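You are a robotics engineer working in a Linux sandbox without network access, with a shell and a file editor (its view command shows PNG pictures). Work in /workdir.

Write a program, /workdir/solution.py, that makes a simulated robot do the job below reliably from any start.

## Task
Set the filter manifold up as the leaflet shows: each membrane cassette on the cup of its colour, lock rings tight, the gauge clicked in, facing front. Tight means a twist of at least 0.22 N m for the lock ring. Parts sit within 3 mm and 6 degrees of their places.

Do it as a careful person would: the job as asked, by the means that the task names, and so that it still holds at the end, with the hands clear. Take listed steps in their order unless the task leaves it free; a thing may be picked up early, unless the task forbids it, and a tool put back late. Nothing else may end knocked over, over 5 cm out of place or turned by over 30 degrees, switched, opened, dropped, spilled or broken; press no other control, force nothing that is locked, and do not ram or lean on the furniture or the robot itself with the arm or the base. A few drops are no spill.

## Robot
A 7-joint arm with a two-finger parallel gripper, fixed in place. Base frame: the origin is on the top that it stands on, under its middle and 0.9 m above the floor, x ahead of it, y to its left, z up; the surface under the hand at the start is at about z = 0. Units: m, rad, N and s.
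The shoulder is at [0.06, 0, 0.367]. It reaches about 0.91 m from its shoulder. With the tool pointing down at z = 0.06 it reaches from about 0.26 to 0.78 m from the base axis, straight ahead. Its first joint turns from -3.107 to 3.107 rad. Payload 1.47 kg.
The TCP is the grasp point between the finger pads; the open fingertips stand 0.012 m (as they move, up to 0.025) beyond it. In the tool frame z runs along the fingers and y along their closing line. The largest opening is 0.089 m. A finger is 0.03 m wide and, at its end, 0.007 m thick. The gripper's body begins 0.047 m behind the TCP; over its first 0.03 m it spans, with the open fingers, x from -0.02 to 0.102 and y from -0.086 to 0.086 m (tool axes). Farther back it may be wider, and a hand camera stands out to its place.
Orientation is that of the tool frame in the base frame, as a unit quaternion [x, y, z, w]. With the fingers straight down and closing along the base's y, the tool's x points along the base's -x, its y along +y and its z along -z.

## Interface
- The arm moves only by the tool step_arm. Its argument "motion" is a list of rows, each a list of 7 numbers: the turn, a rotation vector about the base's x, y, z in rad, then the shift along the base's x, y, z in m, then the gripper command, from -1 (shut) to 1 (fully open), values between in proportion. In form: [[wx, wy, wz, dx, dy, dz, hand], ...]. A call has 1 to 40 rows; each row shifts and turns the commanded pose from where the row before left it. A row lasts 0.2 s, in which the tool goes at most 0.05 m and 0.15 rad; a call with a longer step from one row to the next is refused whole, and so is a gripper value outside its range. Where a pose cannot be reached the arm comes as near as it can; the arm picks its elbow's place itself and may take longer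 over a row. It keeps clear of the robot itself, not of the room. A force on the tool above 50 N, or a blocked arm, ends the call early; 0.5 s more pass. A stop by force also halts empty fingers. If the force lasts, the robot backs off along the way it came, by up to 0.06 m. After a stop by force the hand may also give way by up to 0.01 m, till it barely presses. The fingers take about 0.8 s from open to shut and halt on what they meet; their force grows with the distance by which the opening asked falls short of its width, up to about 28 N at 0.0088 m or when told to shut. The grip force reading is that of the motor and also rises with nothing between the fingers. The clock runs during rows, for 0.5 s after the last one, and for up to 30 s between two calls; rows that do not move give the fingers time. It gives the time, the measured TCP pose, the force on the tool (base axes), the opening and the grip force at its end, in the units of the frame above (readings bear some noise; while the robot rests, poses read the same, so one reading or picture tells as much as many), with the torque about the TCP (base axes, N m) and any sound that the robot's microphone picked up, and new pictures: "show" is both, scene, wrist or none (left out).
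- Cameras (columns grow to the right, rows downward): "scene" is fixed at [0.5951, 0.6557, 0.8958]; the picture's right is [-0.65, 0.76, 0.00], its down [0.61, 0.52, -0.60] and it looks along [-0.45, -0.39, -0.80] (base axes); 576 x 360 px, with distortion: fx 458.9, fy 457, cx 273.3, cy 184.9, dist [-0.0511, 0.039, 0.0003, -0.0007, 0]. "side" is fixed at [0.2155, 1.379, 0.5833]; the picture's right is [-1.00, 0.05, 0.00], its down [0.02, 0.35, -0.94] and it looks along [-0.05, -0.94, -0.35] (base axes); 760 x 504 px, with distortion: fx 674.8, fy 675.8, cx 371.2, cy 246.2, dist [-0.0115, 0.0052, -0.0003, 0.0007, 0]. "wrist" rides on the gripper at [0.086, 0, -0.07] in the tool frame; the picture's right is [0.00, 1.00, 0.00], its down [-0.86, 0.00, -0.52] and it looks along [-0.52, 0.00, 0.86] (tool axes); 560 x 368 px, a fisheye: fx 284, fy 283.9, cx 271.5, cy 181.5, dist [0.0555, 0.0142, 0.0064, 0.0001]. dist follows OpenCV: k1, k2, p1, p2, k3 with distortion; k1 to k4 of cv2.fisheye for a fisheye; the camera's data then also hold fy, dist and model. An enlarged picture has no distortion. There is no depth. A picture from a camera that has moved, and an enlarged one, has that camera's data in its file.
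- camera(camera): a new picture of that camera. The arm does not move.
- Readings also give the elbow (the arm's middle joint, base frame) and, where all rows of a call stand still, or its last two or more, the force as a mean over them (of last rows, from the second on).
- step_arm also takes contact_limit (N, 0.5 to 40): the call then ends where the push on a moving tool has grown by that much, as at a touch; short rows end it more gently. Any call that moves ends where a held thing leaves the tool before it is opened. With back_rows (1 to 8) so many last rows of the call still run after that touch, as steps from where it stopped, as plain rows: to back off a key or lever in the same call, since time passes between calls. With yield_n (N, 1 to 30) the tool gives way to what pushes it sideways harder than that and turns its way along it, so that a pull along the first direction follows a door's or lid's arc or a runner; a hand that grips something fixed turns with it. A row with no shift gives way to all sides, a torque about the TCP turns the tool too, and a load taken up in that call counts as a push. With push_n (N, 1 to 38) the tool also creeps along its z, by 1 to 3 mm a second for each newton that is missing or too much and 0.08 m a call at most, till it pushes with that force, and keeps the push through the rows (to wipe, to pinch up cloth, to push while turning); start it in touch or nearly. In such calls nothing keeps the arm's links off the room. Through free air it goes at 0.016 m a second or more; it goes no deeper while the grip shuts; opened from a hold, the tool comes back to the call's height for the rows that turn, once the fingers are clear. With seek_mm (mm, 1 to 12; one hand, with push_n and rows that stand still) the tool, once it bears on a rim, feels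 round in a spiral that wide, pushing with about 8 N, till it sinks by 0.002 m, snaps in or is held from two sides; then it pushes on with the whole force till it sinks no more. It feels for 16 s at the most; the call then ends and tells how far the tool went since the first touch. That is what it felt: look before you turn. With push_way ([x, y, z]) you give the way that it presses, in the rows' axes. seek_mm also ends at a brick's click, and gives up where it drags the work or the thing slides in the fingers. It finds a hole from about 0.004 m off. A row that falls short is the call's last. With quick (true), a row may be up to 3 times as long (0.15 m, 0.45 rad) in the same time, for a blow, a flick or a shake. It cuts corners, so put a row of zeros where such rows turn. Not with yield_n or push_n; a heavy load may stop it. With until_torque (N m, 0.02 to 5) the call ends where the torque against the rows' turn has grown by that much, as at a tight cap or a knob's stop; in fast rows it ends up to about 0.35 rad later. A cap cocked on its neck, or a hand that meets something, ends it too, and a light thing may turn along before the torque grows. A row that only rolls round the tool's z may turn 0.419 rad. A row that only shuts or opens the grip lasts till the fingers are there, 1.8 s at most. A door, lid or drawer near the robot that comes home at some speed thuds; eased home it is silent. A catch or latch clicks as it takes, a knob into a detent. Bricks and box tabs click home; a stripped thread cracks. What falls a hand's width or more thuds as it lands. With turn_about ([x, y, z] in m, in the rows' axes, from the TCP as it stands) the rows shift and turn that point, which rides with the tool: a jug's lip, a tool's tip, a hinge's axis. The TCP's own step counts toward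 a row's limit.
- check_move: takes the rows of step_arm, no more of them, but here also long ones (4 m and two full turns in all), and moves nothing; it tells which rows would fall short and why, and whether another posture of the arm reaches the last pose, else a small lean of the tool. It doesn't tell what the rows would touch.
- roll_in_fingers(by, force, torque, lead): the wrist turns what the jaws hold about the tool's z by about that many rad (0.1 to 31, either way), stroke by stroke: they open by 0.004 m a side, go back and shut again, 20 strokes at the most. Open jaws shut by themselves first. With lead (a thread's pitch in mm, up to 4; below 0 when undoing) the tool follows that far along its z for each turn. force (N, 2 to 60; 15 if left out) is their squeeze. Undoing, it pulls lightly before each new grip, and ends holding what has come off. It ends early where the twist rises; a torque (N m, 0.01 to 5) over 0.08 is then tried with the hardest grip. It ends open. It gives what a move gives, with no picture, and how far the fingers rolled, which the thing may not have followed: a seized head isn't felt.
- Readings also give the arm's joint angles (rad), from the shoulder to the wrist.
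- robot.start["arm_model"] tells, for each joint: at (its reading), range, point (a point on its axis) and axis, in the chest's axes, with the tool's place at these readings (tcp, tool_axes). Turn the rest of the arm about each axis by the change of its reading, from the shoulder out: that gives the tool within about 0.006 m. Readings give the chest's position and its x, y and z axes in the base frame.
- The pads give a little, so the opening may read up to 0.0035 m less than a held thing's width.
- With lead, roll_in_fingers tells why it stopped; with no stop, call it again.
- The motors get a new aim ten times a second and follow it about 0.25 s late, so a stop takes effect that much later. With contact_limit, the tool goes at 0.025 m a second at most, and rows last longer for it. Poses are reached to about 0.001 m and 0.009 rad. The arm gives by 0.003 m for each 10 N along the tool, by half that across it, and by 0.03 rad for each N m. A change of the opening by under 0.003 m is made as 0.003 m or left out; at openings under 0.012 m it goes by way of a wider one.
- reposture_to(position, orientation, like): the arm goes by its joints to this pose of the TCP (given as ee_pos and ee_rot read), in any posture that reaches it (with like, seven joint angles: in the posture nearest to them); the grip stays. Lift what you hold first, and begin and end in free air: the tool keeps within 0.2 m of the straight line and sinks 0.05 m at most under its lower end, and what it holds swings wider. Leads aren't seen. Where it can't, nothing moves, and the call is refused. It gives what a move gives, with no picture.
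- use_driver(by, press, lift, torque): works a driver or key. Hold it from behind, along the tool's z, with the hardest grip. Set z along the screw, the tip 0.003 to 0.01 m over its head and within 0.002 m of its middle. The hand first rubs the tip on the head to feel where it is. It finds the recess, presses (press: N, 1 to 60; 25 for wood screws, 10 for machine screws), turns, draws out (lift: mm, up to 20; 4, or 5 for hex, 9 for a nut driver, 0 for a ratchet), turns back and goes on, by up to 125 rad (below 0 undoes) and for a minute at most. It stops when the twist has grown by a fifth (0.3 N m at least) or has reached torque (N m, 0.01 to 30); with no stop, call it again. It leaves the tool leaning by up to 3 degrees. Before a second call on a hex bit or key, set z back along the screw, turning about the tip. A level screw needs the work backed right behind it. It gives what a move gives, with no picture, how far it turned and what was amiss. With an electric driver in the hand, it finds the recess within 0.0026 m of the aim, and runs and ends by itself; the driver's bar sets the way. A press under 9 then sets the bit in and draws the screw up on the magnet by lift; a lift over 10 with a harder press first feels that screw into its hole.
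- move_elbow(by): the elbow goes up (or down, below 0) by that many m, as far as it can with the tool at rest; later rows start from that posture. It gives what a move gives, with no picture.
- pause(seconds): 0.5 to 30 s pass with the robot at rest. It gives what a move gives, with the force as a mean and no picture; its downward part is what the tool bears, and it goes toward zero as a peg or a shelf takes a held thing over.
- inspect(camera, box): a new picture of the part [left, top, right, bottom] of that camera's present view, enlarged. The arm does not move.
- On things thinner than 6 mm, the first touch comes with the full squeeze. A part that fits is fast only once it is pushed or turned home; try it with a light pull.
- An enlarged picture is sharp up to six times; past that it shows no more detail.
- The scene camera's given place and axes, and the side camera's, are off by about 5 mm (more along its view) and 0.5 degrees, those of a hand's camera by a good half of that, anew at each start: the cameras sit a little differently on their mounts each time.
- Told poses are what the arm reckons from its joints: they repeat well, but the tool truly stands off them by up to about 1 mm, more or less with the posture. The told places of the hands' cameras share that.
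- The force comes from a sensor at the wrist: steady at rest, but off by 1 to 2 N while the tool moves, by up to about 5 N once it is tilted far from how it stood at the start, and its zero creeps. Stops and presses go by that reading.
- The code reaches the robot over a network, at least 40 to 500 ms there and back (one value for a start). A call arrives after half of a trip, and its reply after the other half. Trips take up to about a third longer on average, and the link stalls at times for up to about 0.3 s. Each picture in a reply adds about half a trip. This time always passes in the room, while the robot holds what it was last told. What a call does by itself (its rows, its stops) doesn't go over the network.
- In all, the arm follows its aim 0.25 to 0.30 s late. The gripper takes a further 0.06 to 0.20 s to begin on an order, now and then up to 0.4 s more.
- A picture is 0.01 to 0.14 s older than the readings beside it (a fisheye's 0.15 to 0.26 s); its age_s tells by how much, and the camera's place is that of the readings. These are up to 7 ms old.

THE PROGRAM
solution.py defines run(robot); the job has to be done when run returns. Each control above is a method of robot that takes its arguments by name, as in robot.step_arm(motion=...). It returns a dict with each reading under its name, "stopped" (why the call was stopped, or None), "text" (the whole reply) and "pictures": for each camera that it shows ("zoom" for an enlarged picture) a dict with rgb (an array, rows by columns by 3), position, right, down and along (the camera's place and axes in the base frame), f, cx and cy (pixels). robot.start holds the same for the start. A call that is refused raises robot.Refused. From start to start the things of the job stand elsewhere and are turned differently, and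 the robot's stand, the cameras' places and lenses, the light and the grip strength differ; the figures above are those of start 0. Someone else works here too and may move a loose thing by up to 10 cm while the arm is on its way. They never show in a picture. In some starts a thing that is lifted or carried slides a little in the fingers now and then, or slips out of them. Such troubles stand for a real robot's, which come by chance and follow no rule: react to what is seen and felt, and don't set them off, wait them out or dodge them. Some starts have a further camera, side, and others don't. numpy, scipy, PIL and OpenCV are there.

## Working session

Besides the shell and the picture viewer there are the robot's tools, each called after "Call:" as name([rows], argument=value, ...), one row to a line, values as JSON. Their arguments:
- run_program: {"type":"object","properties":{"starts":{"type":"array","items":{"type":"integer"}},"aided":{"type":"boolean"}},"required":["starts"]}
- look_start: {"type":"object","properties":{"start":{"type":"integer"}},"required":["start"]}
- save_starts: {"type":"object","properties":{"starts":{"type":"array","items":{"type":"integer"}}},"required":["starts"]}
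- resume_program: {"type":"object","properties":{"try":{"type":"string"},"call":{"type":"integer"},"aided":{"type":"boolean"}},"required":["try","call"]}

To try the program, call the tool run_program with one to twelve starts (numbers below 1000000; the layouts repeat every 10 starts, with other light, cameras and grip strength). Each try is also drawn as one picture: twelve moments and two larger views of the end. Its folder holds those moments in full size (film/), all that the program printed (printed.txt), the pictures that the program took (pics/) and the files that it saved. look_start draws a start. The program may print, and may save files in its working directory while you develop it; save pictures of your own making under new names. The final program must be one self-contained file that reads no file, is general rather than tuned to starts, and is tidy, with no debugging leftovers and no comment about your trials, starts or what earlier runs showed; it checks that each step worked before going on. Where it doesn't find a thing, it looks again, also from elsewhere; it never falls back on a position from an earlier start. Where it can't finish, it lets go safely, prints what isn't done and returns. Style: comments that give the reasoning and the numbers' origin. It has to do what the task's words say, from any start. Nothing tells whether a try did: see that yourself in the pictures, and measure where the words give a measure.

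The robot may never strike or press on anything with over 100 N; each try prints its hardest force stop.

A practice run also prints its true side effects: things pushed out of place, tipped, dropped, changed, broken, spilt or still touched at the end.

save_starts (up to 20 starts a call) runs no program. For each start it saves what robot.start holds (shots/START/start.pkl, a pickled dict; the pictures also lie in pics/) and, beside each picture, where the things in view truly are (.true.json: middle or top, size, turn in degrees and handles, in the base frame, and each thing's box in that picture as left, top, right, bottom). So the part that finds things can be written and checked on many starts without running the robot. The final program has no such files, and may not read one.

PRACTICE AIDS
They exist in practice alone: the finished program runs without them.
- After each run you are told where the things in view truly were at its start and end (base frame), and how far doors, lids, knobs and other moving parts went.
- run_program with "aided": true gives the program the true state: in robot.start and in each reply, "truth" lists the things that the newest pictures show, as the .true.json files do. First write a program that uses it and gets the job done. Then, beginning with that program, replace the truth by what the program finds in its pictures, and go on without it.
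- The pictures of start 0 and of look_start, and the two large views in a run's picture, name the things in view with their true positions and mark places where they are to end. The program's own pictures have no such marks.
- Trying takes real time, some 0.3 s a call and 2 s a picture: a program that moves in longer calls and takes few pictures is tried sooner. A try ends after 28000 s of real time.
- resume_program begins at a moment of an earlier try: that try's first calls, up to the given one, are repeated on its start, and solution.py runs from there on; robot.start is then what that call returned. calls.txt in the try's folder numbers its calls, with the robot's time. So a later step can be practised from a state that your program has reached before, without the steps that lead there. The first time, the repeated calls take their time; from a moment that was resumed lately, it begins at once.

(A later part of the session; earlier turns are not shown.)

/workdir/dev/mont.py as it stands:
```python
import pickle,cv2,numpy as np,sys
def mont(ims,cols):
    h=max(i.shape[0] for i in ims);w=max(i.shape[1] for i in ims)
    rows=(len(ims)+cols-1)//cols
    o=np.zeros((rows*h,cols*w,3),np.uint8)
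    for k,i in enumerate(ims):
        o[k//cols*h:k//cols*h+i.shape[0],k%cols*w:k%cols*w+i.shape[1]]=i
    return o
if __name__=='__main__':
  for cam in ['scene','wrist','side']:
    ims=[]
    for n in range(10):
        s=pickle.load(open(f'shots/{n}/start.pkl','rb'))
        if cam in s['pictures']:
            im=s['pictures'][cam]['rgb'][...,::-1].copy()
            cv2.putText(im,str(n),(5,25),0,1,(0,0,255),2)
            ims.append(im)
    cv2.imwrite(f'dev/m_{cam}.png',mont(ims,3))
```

View /workdir/dev/m_wrist.png

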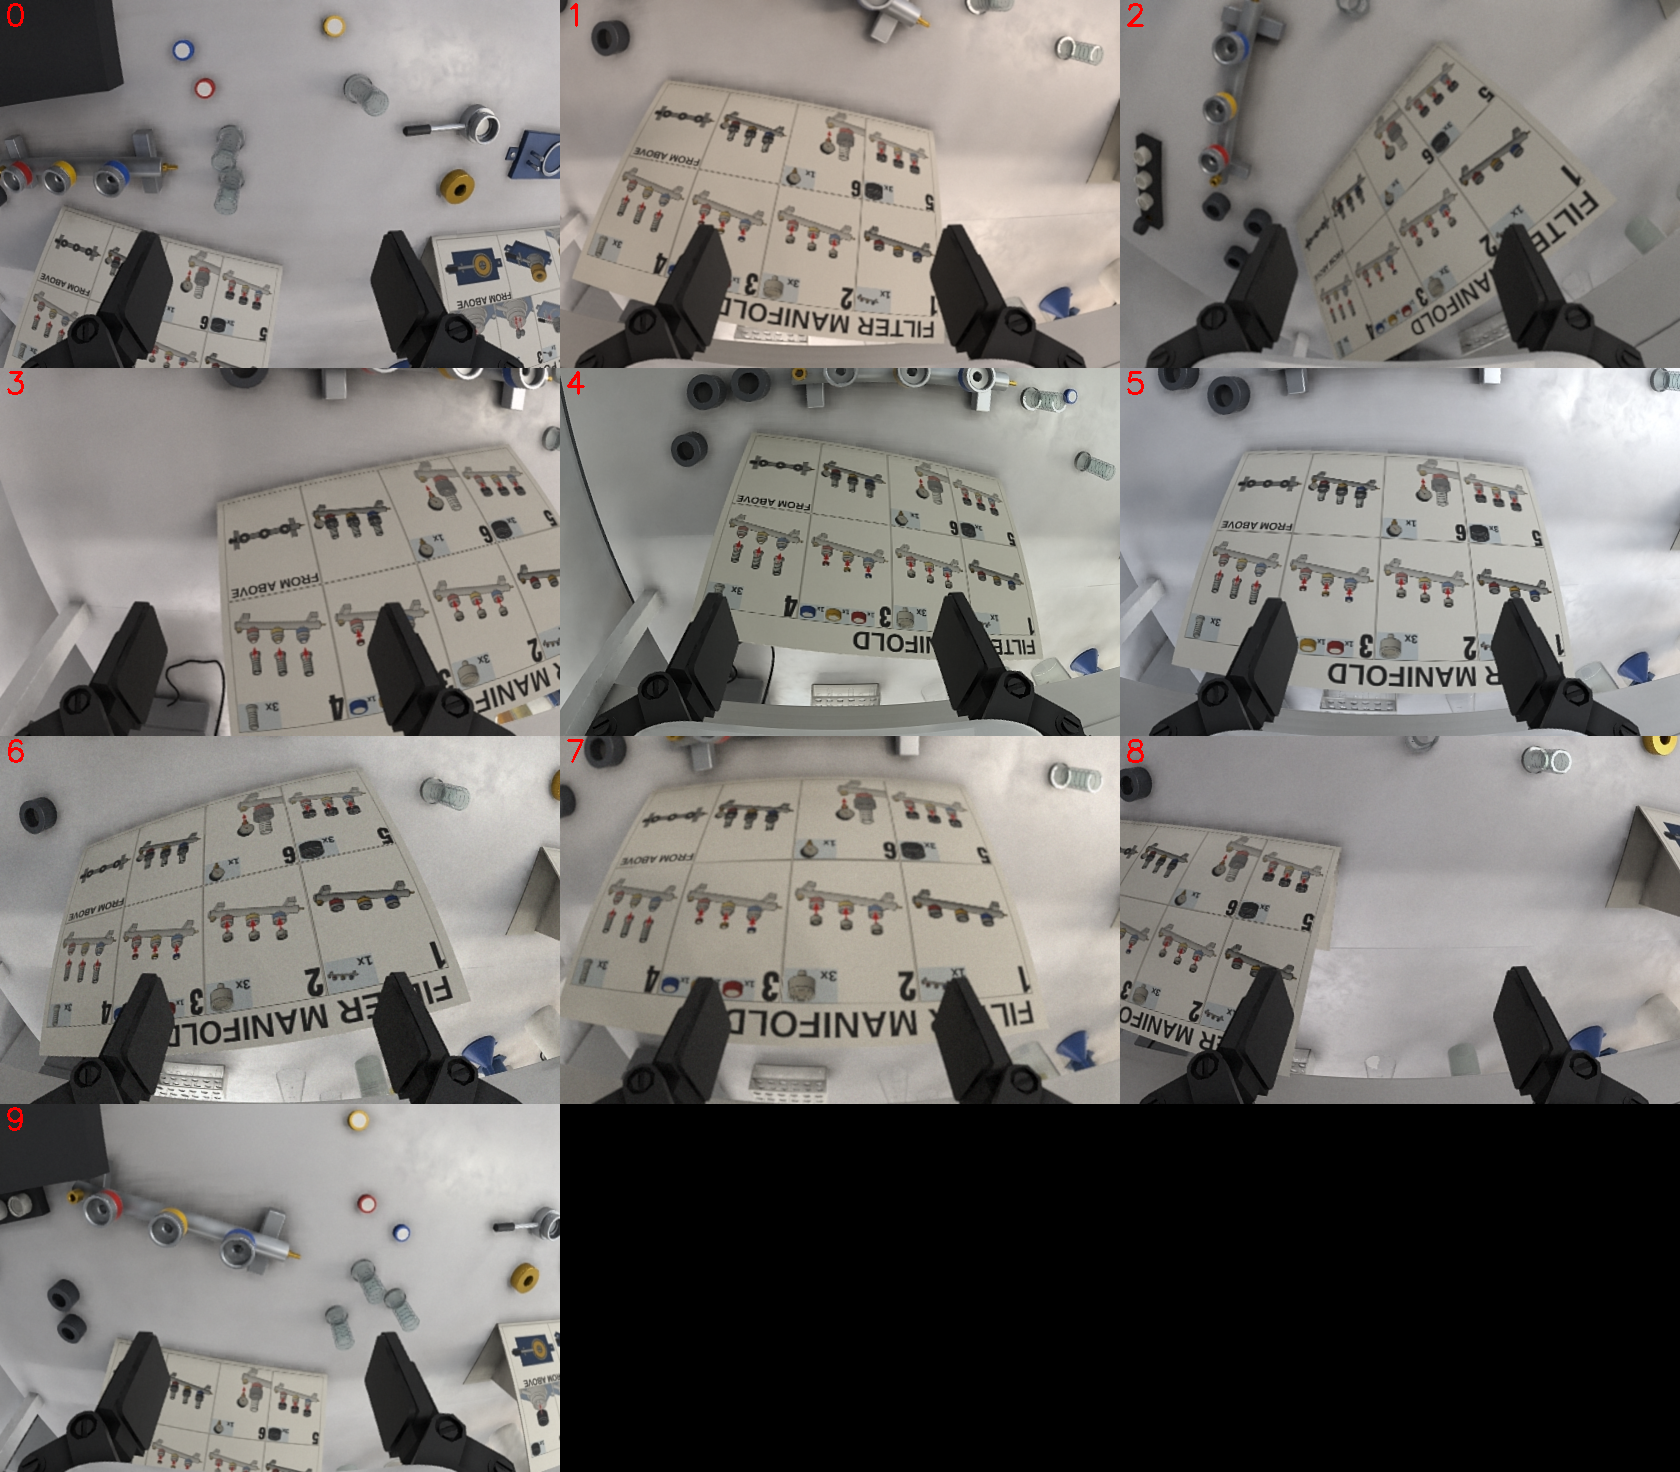

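```bash
cd /workdir; cat > solution.py <<'E'
import numpy as np, cv2
def run(robot):
    boxes=[(20,40,250,150),(200,30,430,140),(20,110,250,280),(200,110,480,280)]
    for i,b in enumerate(boxes):
        r=robot.inspect(camera='wrist',box=list(b))
        p=r['pictures']['zoom']
        print({k:(v if k!='rgb' else v.shape) for k,v in p.items()})
        print(r['text'])
        cv2.imwrite(f'leaf{i}.png',p['rgb'][::-1,::-1,::-1])
E
```

```text
(no output)
```

Call:
run_program(starts=[7])

```text
start 7: the program ran to its end; ended at 1 s after 4 calls; force stops 0; side effects: none; picture: runs/002_start7/film.png
truly, at the start (base frame, m): filter manifold middle [0.312, -0.05, 0.038], turned -87.0 degrees; filter support middle [0.123, -0.185, 0.023], turned -88.0 degrees; blue membrane cassette middle [0.121, 0.26, 0.006], turned -122.0 degrees; filter funnel middle [0.292, 0.157, 0.038], turned -104.0 degrees; filter support middle [0.126, -0.245, 0.023], turned -88.0 degrees; yellow membrane cassette middle [0.115, 0.352, 0.006], turned -114.0 degrees; filter funnel middle [0.241, 0.289, 0.038], turned -73.0 degrees; filter support middle [0.128, -0.305, 0.023], turned -88.0 degrees; red membrane cassette middle [0.207, 0.152, 0.006], turned -63.0 degrees; filter funnel middle [0.349, 0.302, 0.038], turned -54.0 degrees; lock ring middle [0.207, -0.198, 0.016], turned -88.0 degrees; lock ring middle [0.315, -0.332, 0.016], turned -122.0 degrees; lock ring middle [0.372, -0.451, 0.016], turned -84.0 degrees; vacuum gauge middle [0.131, -0.365, 0.04], turned -88.0 degrees; filter manifold leaflet middle [0.481, -0.061, 0.133], turned -90.0 degrees
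truly, at the end (base frame, m): filter manifold middle [0.312, -0.05, 0.038], turned -87.0 degrees; filter support middle [0.123, -0.185, 0.023], turned -88.0 degrees; blue membrane cassette middle [0.121, 0.26, 0.006], turned -122.0 degrees; filter funnel middle [0.292, 0.157, 0.038], turned -104.0 degrees; filter support middle [0.126, -0.245, 0.023], turned -88.0 degrees; yellow membrane cassette middle [0.115, 0.352, 0.006], turned -114.0 degrees; filter funnel middle [0.241, 0.289, 0.038], turned -73.0 degrees; filter support middle [0.128, -0.305, 0.023], turned -88.0 degrees; red membrane cassette middle [0.207, 0.152, 0.006], turned -63.0 degrees; filter funnel middle [0.349, 0.302, 0.038], turned -54.0 degrees; lock ring middle [0.207, -0.198, 0.016], turned -88.0 degrees; lock ring middle [0.315, -0.332, 0.016], turned -122.0 degrees; lock ring middle [0.372, -0.451, 0.016], turned -84.0 degrees; vacuum gauge middle [0.131, -0.365, 0.04], turned -88.0 degrees; filter manifold leaflet middle [0.481, -0.061, 0.133], turned -90.0 degrees
{'position': array([ 0.3665, -0.0246,  0.3802]), 'right': array([-2.0e-04,  1.0e+00, -2.9e-03]), 'down': array([0.8573, 0.0017, 0.5149]), 'along': array([ 0.5149, -0.0024, -0.8573]), 'f': 487.3, 'cx': 596.8, 'cy': 475.0, 'age_s': 0.185, 'rgb': (560, 560, 3)}
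1.72 times; it has an f, cx and cy of its own
{'position': array([ 0.3666, -0.0247,  0.3802]), 'right': array([ 3.0e-04,  1.0e+00, -2.9e-03]), 'down': array([0.8573, 0.0014, 0.5149]), 'along': array([ 0.5149, -0.0026, -0.8573]), 'f': 592.7, 'cx': 164.8, 'cy': 512.5, 'age_s': 0.178, 'rgb': (560, 560, 3)}
2.09 times; it has an f, cx and cy of its own
{'position': array([ 0.3666, -0.0248,  0.3802]), 'right': array([ 4.0e-04,  1.0e+00, -3.1e-03]), 'down': array([0.8573, 0.0013, 0.5149]), 'along': array([ 0.5149, -0.0028, -0.8572]), 'f': 511.2, 'cx': 598.6, 'cy': 246.0, 'age_s': 0.185, 'rgb': (560, 560, 3)}
1.80 times; it has an f, cx and cy of its own
{'position': array([ 0.3665, -0.0248,  0.3802]), 'right': array([ 4.0e-04,  1.0e+00, -3.2e-03]), 'down': array([0.8572, 0.0014, 0.515 ]), 'along': array([ 0.515 , -0.0029, -0.8572]), 'f': 482.7, 'cx': 127.9, 'cy': 250.5, 'age_s': 0.169, 'rgb': (560, 560, 3)}
1.70 times; it has an f, cx and cy of its own
```

```bash
cd /workdir; ls -R runs/002_start7 | head -40; cat runs/002_start7/calls.txt; python3 -c "
import sys; sys.path.insert(0,'dev')
from mont import *
import glob
fs=sorted(glob.glob('runs/002_start7/**/leaf*.png',recursive=True)); print(fs)
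ims=[cv2.imread(f) for f in fs]
cv2.imwrite('dev/v.png',mont([ims[3],ims[2],ims[1],ims[0]],2))"
```

```text
runs/002_start7:
calls.txt
film
film.png
leaf0.png
leaf1.png
leaf2.png
leaf3.png
pics
printed.txt
solution.py

runs/002_start7/film:
00_0s.png
01_0s.png
02_0s.png
03_0s.png
04_0s.png
05_0s.png
06_1s.png
07_1s.png
08_1s.png
09_1s.png
10_1s.png
11_1s.png

runs/002_start7/pics:
000_scene.json
000_scene.png
000_side.json
000_side.png
000_wrist.json
000_wrist.png
001_zoom.json
001_zoom.png
002_zoom.json
002_zoom.png
003_zoom.json
003_zoom.png
004_zoom.json
1 0.1 s inspect
2 0.2 s inspect
3 0.4 s inspect
4 0.5 s inspect
['runs/002_start7/leaf0.png', 'runs/002_start7/leaf1.png', 'runs/002_start7/leaf2.png', 'runs/002_start7/leaf3.png']
```

View /workdir/dev/v.png

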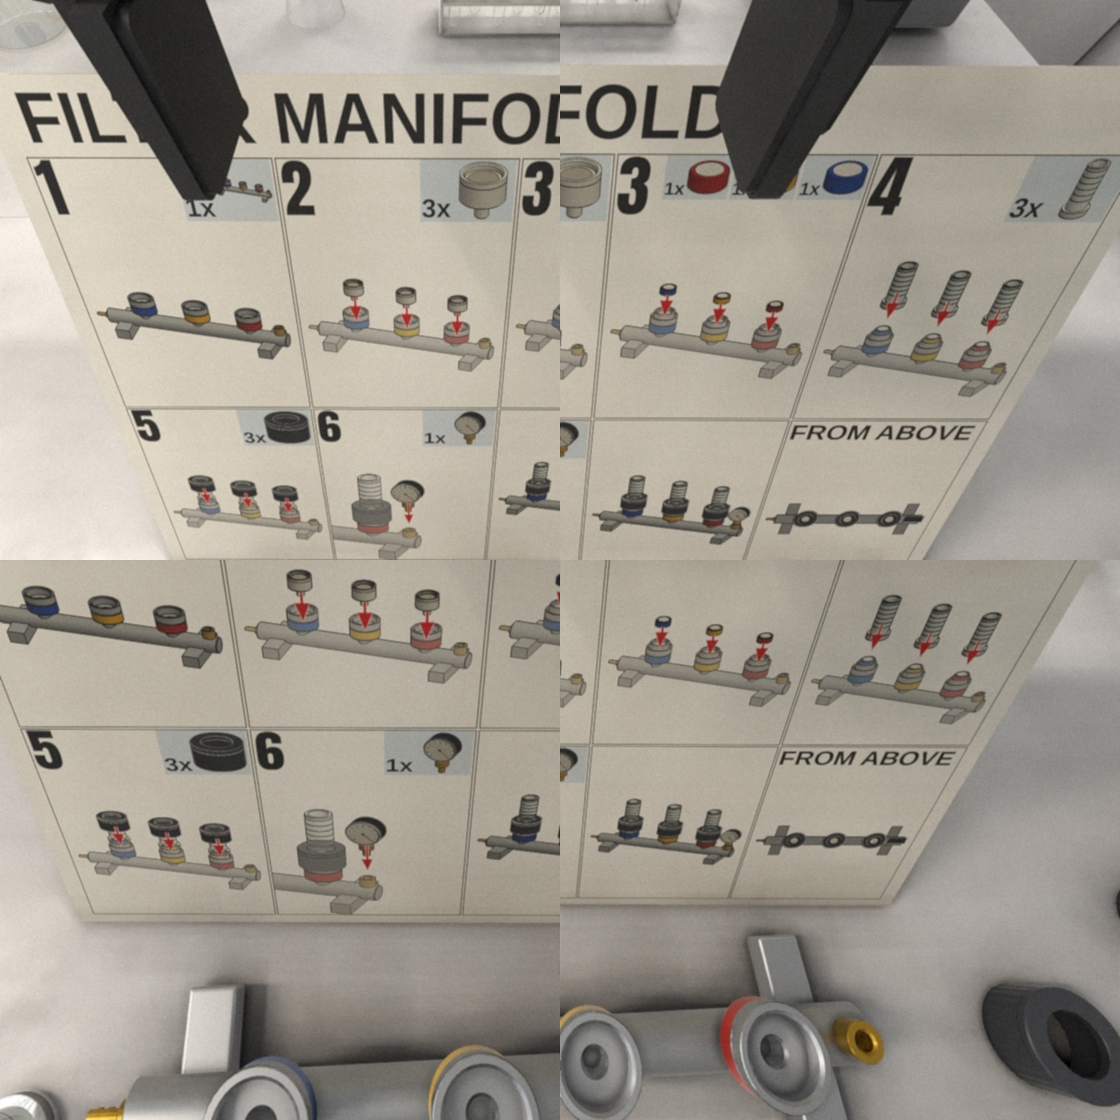

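```bash
cd /workdir; cat > dev/lib0.py <<'E'
import numpy as np, cv2, json, pickle
from scipy.spatial.transform import Rotation as Rot
def down(yaw=0.,tilt=0.):
    # tool down; yaw about base z; tilt about tool y
    return Rot.from_euler('z',yaw)*Rot.from_quat([0,1,0,0])*Rot.from_euler('y',tilt)
class A:
    def __init__(s,robot):
        s.r=robot; s.last=robot.start; s.hand=1.
        s.p=np.array(s.last['ee_pos']); s.R=Rot.from_quat(s.last['ee_rot'])
    def go(s,p,R=None,hand=None,step=0.04,rs=0.14,**kw):
        p=np.array(p,float); R=s.R if R is None else R
        if hand is not None: s.hand=hand
        s.p=np.array(s.last['ee_pos']); s.R=Rot.from_quat(s.last['ee_rot'])
        w=(R*s.R.inv()).as_rotvec(); d=p-s.p
        n=int(max(1,np.ceil(np.linalg.norm(d)/step),np.ceil(np.linalg.norm(w)/rs)))
        rows=[[*(w/n),*(d/n),s.hand]]*n
        while rows:
            s.last=s.r.step_arm(motion=[list(map(float,x)) for x in rows[:40]],**kw); rows=rows[40:]
            if s.last['stopped']: print('stopped',s.last['stopped']); break
        s.p=p; s.R=R
        return s.last
def project(c,P):
    P=np.atleast_2d(P)-c['position']
    x=P@c['right'];y=P@c['down'];z=P@c['along']
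    if c.get('model')=='fisheye':
        r=np.hypot(x,y);t=np.arctan2(r,z);k=c['dist']
        td=t*(1+k[0]*t**2+k[1]*t**4+k[2]*t**6+k[3]*t**8); s=td/np.maximum(r,1e-9)
        return np.c_[c['f']*x*s+c['cx'],c['fy']*y*s+c['cy']]
    x=x/z;y=y/z
    if c.get('model')=='radial':
        k=c['dist'];r2=x*x+y*y;f=1+k[0]*r2+k[1]*r2*r2+k[4]*r2**3
        x,y=x*f+2*k[2]*x*y+k[3]*(r2+2*x*x),y*f+k[2]*(r2+2*y*y)+2*k[3]*x*y
    return np.c_[c['f']*x+c['cx'],c.get('fy',c['f'])*y+c['cy']]
def zoom_on(robot,cam,c,P,half,name=None):
    u=project(c,P)[0]
    r=robot.inspect(camera=cam,box=[float(u[0]-half),float(u[1]-half),float(u[0]+half),float(u[1]+half)])
    p=r['pictures']['zoom']
    if name: pickle.dump(p,open(name+'.pkl','wb')); cv2.imwrite(name+'.png',p['rgb'][...,::-1])
    return p
E
cat dev/lib0.py > solution.py; cat >> solution.py <<'E'
def run(robot):
    a=A(robot)
    print(robot.start['truth'])
    r=a.go([0.40,-0.06,0.33],down(0),show='wrist')
    print(r['text'])
    c=r['pictures']['wrist']
    i=0
    for z,x in((0.175,0.497),(0.065,0.42)):
        for y in (0.09,-0.01,-0.11,-0.21):
            zoom_on(robot,'wrist',c,[x,y,z],50,f'leaf{i}'); i+=1
    for cam in('side','scene'):
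        c=robot.start['pictures'][cam]
        for k,P in enumerate([[0.312,-0.05,0.04],[0.241,0.289,0.038],[0.131,-0.365,0.04],[0.315,-0.332,0.016],[0.121,0.26,0.006],[0.126,-0.245,0.023]]):
            try: zoom_on(robot,cam,c,P,45,f'{cam}{k}')
            except robot.Refused as e: print(e)
    # close views by the wrist
    for k,(P,yaw) in enumerate([([0.312,-0.05,0.06],0),([0.318,-0.17,0.05],0),([0.315,-0.332,0.016],-0.6),([0.126,-0.245,0.023],-1.2),([0.131,-0.365,0.04],-1.2),([0.241,0.289,0.038],0.9),([0.121,0.26,0.006],1.2)]):
        R=down(yaw)
        a.go([a.p[0],a.p[1],0.2])if k else None
        if k==5: a.go([0.3,0,0.2],down(0))
        a.go([P[0],P[1],0.2],R)
        r=a.go([P[0],P[1],0.125],R,show='wrist')
        print(r['text'])
        zoom_on(robot,'wrist',r['pictures']['wrist'],P,55,f'close{k}')
E
```

```text
(no output)
```

Call:
run_program(starts=[7], aided=true)

```text
start 7: the program ran to its end; ended at 33 s after 49 calls; force stops 0; side effects: none; picture: runs/003_start7/film.png
truly, at the start (base frame, m): filter manifold middle [0.312, -0.05, 0.038], turned -87.0 degrees; filter support middle [0.123, -0.185, 0.023], turned -88.0 degrees; blue membrane cassette middle [0.121, 0.26, 0.006], turned -122.0 degrees; filter funnel middle [0.292, 0.157, 0.038], turned -104.0 degrees; filter support middle [0.126, -0.245, 0.023], turned -88.0 degrees; yellow membrane cassette middle [0.115, 0.352, 0.006], turned -114.0 degrees; filter funnel middle [0.241, 0.289, 0.038], turned -73.0 degrees; filter support middle [0.128, -0.305, 0.023], turned -88.0 degrees; red membrane cassette middle [0.207, 0.152, 0.006], turned -63.0 degrees; filter funnel middle [0.349, 0.302, 0.038], turned -54.0 degrees; lock ring middle [0.207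, -0.198, 0.016], turned -88.0 degrees; lock ring middle [0.315, -0.332, 0.016], turned -122.0 degrees; lock ring middle [0.372, -0.451, 0.016], turned -84.0 degrees; vacuum gauge middle [0.131, -0.365, 0.04], turned -88.0 degrees; filter manifold leaflet middle [0.481, -0.061, 0.133], turned -90.0 degrees
truly, at the end (base frame, m): filter manifold middle [0.312, -0.05, 0.038], turned -87.0 degrees; filter support middle [0.123, -0.185, 0.023], turned -88.0 degrees; blue membrane cassette middle [0.121, 0.26, 0.006], turned -122.0 degrees; filter funnel middle [0.292, 0.157, 0.038], turned -104.0 degrees; filter support middle [0.126, -0.245, 0.023], turned -88.0 degrees; yellow membrane cassette middle [0.115, 0.352, 0.006], turned -114.0 degrees; filter funnel middle [0.241, 0.289, 0.038], turned -73.0 degrees; filter support middle [0.128, -0.305, 0.023], turned -88.0 degrees; red membrane cassette middle [0.207, 0.152, 0.006], turned -63.0 degrees; filter funnel middle [0.349, 0.302, 0.038], turned -54.0 degrees; lock ring middle [0.207, -0.198, 0.016], turned -88.0 degrees; lock ring middle [0.315, -0.332, 0.016], turned -122.0 degrees; lock ring middle [0.372, -0.451, 0.016], turned -84.0 degrees; vacuum gauge middle [0.131, -0.365, 0.04], turned -88.0 degrees; ball pot middle [0.207, 0.532, 0.018], turned -82.0 degrees; lock nut middle [0.31, 0.58, 0.011], turned -90.0 degrees
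turn about the tool's z of: [6.283, -0.175]
chest position: [-0.0001, -0.0001, 0.3671]
chest axes: [[1.0, 0.0, 0.0], [0.0, 1.0, 0.0], [0.0, 0.0, 1.0]]
time_s: 14.4
ee_pos: [0.3158, -0.3313, 0.1252]
ee_rot: [0.295, 0.956, 0.001, 0.001]
wrist_force: [0.1, 0.2, 0.2]
ft_torque: [-0.02, 0.01, 0.01]
grip_width: 0.0888
finger_force: 0.0
joint angles: [-2.316, 1.265, 1.482, 2.32, -1.4, 1.297, -2.576]
elbow: [-0.092, -0.2422, 0.451]
joints allow a turn about the tool's z of: [6.283, -0.349]
chest position: [-0.0001, -0.0001, 0.3671]
chest axes: [[1.0, 0.0, 0.0], [0.0, 1.0, 0.0], [0.0, 0.0, 1.0]]
time_s: 18.2
ee_pos: [0.1267, -0.2455, 0.1796]
ee_rot: [0.566, 0.824, 0.001, -0.003]
wrist_force: [0.2, 0.1, 0.1]
ft_torque: [-0.02, 0.03, 0.01]
grip_width: 0.0888
finger_force: 0.1
joint angles: [-3.067, 2.054, 1.845, 2.822, -1.47, 2.119, -2.22]
elbow: [-0.2009, -0.07, 0.2431]
out of reach, approached as far as the arm can: row 1 (row 1: joint 1, 2 at its end (1 is at the shoulder); short by 0.017 m and 0.0 rad)
joints allow a turn about the tool's z of: [5.236, -0.698]
chest position: [-0.0001, -0.0001, 0.3671]
chest axes: [[1.0, 0.0, 0.0], [0.0, 1.0, 0.0], [0.0, 0.0, 1.0]]
time_s: 21.5
ee_pos: [0.1306, -0.3649, 0.1252]
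ee_rot: [0.568, 0.823, 0.0, 0.001]
wrist_force: [0.2, 0.0, 0.1]
ft_torque: [0.0, 0.03, 0.0]
grip_width: 0.0888
finger_force: 0.1
joint angles: [-2.918, 1.723, 1.618, 2.48, -1.628, 1.717, -2.381]
elbow: [-0.2109, -0.115, 0.3252]
joints allow a turn about the tool's z of: [5.411, -0.524]
chest position: [-0.0001, -0.0001, 0.3671]
chest axes: [[1.0, 0.0, 0.0], [0.0, 1.0, 0.0], [0.0, 0.0, 1.0]]
time_s: 28.8
ee_pos: [0.2412, 0.288, 0.1256]
ee_rot: [-0.435, 0.9, 0.002, -0.001]
wrist_force: [0.0, -0.2, 0.3]
ft_torque: [0.02, 0.02, 0.0]
grip_width: 0.0888
finger_force: 0.0
joint angles: [-0.628, 1.312, 1.552, 2.588, -1.445, 1.337, -2.1]
elbow: [0.3199, -0.1241, 0.441]
joints allow a turn about the tool's z of: [5.236, -0.873]
chest position: [-0.0001, -0.0001, 0.3671]
chest axes: [[1.0, 0.0, 0.0], [0.0, 1.0, 0.0], [0.0, 0.0, 1.0]]
time_s: 32.4
ee_pos: [0.1217, 0.2597, 0.1251]
ee_rot: [-0.563, 0.827, 0.0, -0.005]
wrist_force: [0.1, 0.0, 0.2]
ft_torque: [0.0, 0.02, 0.01]
grip_width: 0.0888
finger_force: 0.0
joint angles: [-0.555, 1.267, 1.604, 2.829, -1.433, 1.29, -2.079]
elbow: [0.3251, -0.102, 0.4561]
joints allow a turn about the tool's z of: [5.76, -0.873]
chest position: [-0.0001, -0.0001, 0.3671]
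chest axes: [[1.0, 0.0, 0.0], [0.0, 1.0, 0.0], [0.0, 0.0, 1.0]]
```

```bash
cd /workdir; cat > dev/v.py <<'E'
import sys,glob,cv2
sys.path.insert(0,'/workdir/dev')
from mont import *
# usage: v.py cols scale files...
cols=int(sys.argv[1]); sc=float(sys.argv[2]); fs=sys.argv[3:]
ims=[]
for f in fs:
    i=cv2.imread(f)
    if 'leaf' in f: i=i[::-1,::-1].copy()
    i=cv2.resize(i,None,fx=sc,fy=sc,interpolation=cv2.INTER_AREA if sc<1 else cv2.INTER_CUBIC)
    cv2.putText(i,f.split('/')[-1][:-4],(3,14),0,0.45,(0,0,255),1)
    ims.append(i)
cv2.imwrite('/workdir/dev/v.png',mont(ims,cols))
E
python3 dev/v.py 4 0.85 runs/003_start7/leaf?.png; cp dev/v.png dev/v1.png;  python3 dev/v.py 4 0.85 runs/003_start7/close?.png; cp dev/v.png dev/v2.png; python3 dev/v.py 4 0.6 runs/003_start7/side?.png runs/003_start7/scene?.png
```

```text
(no output)
```

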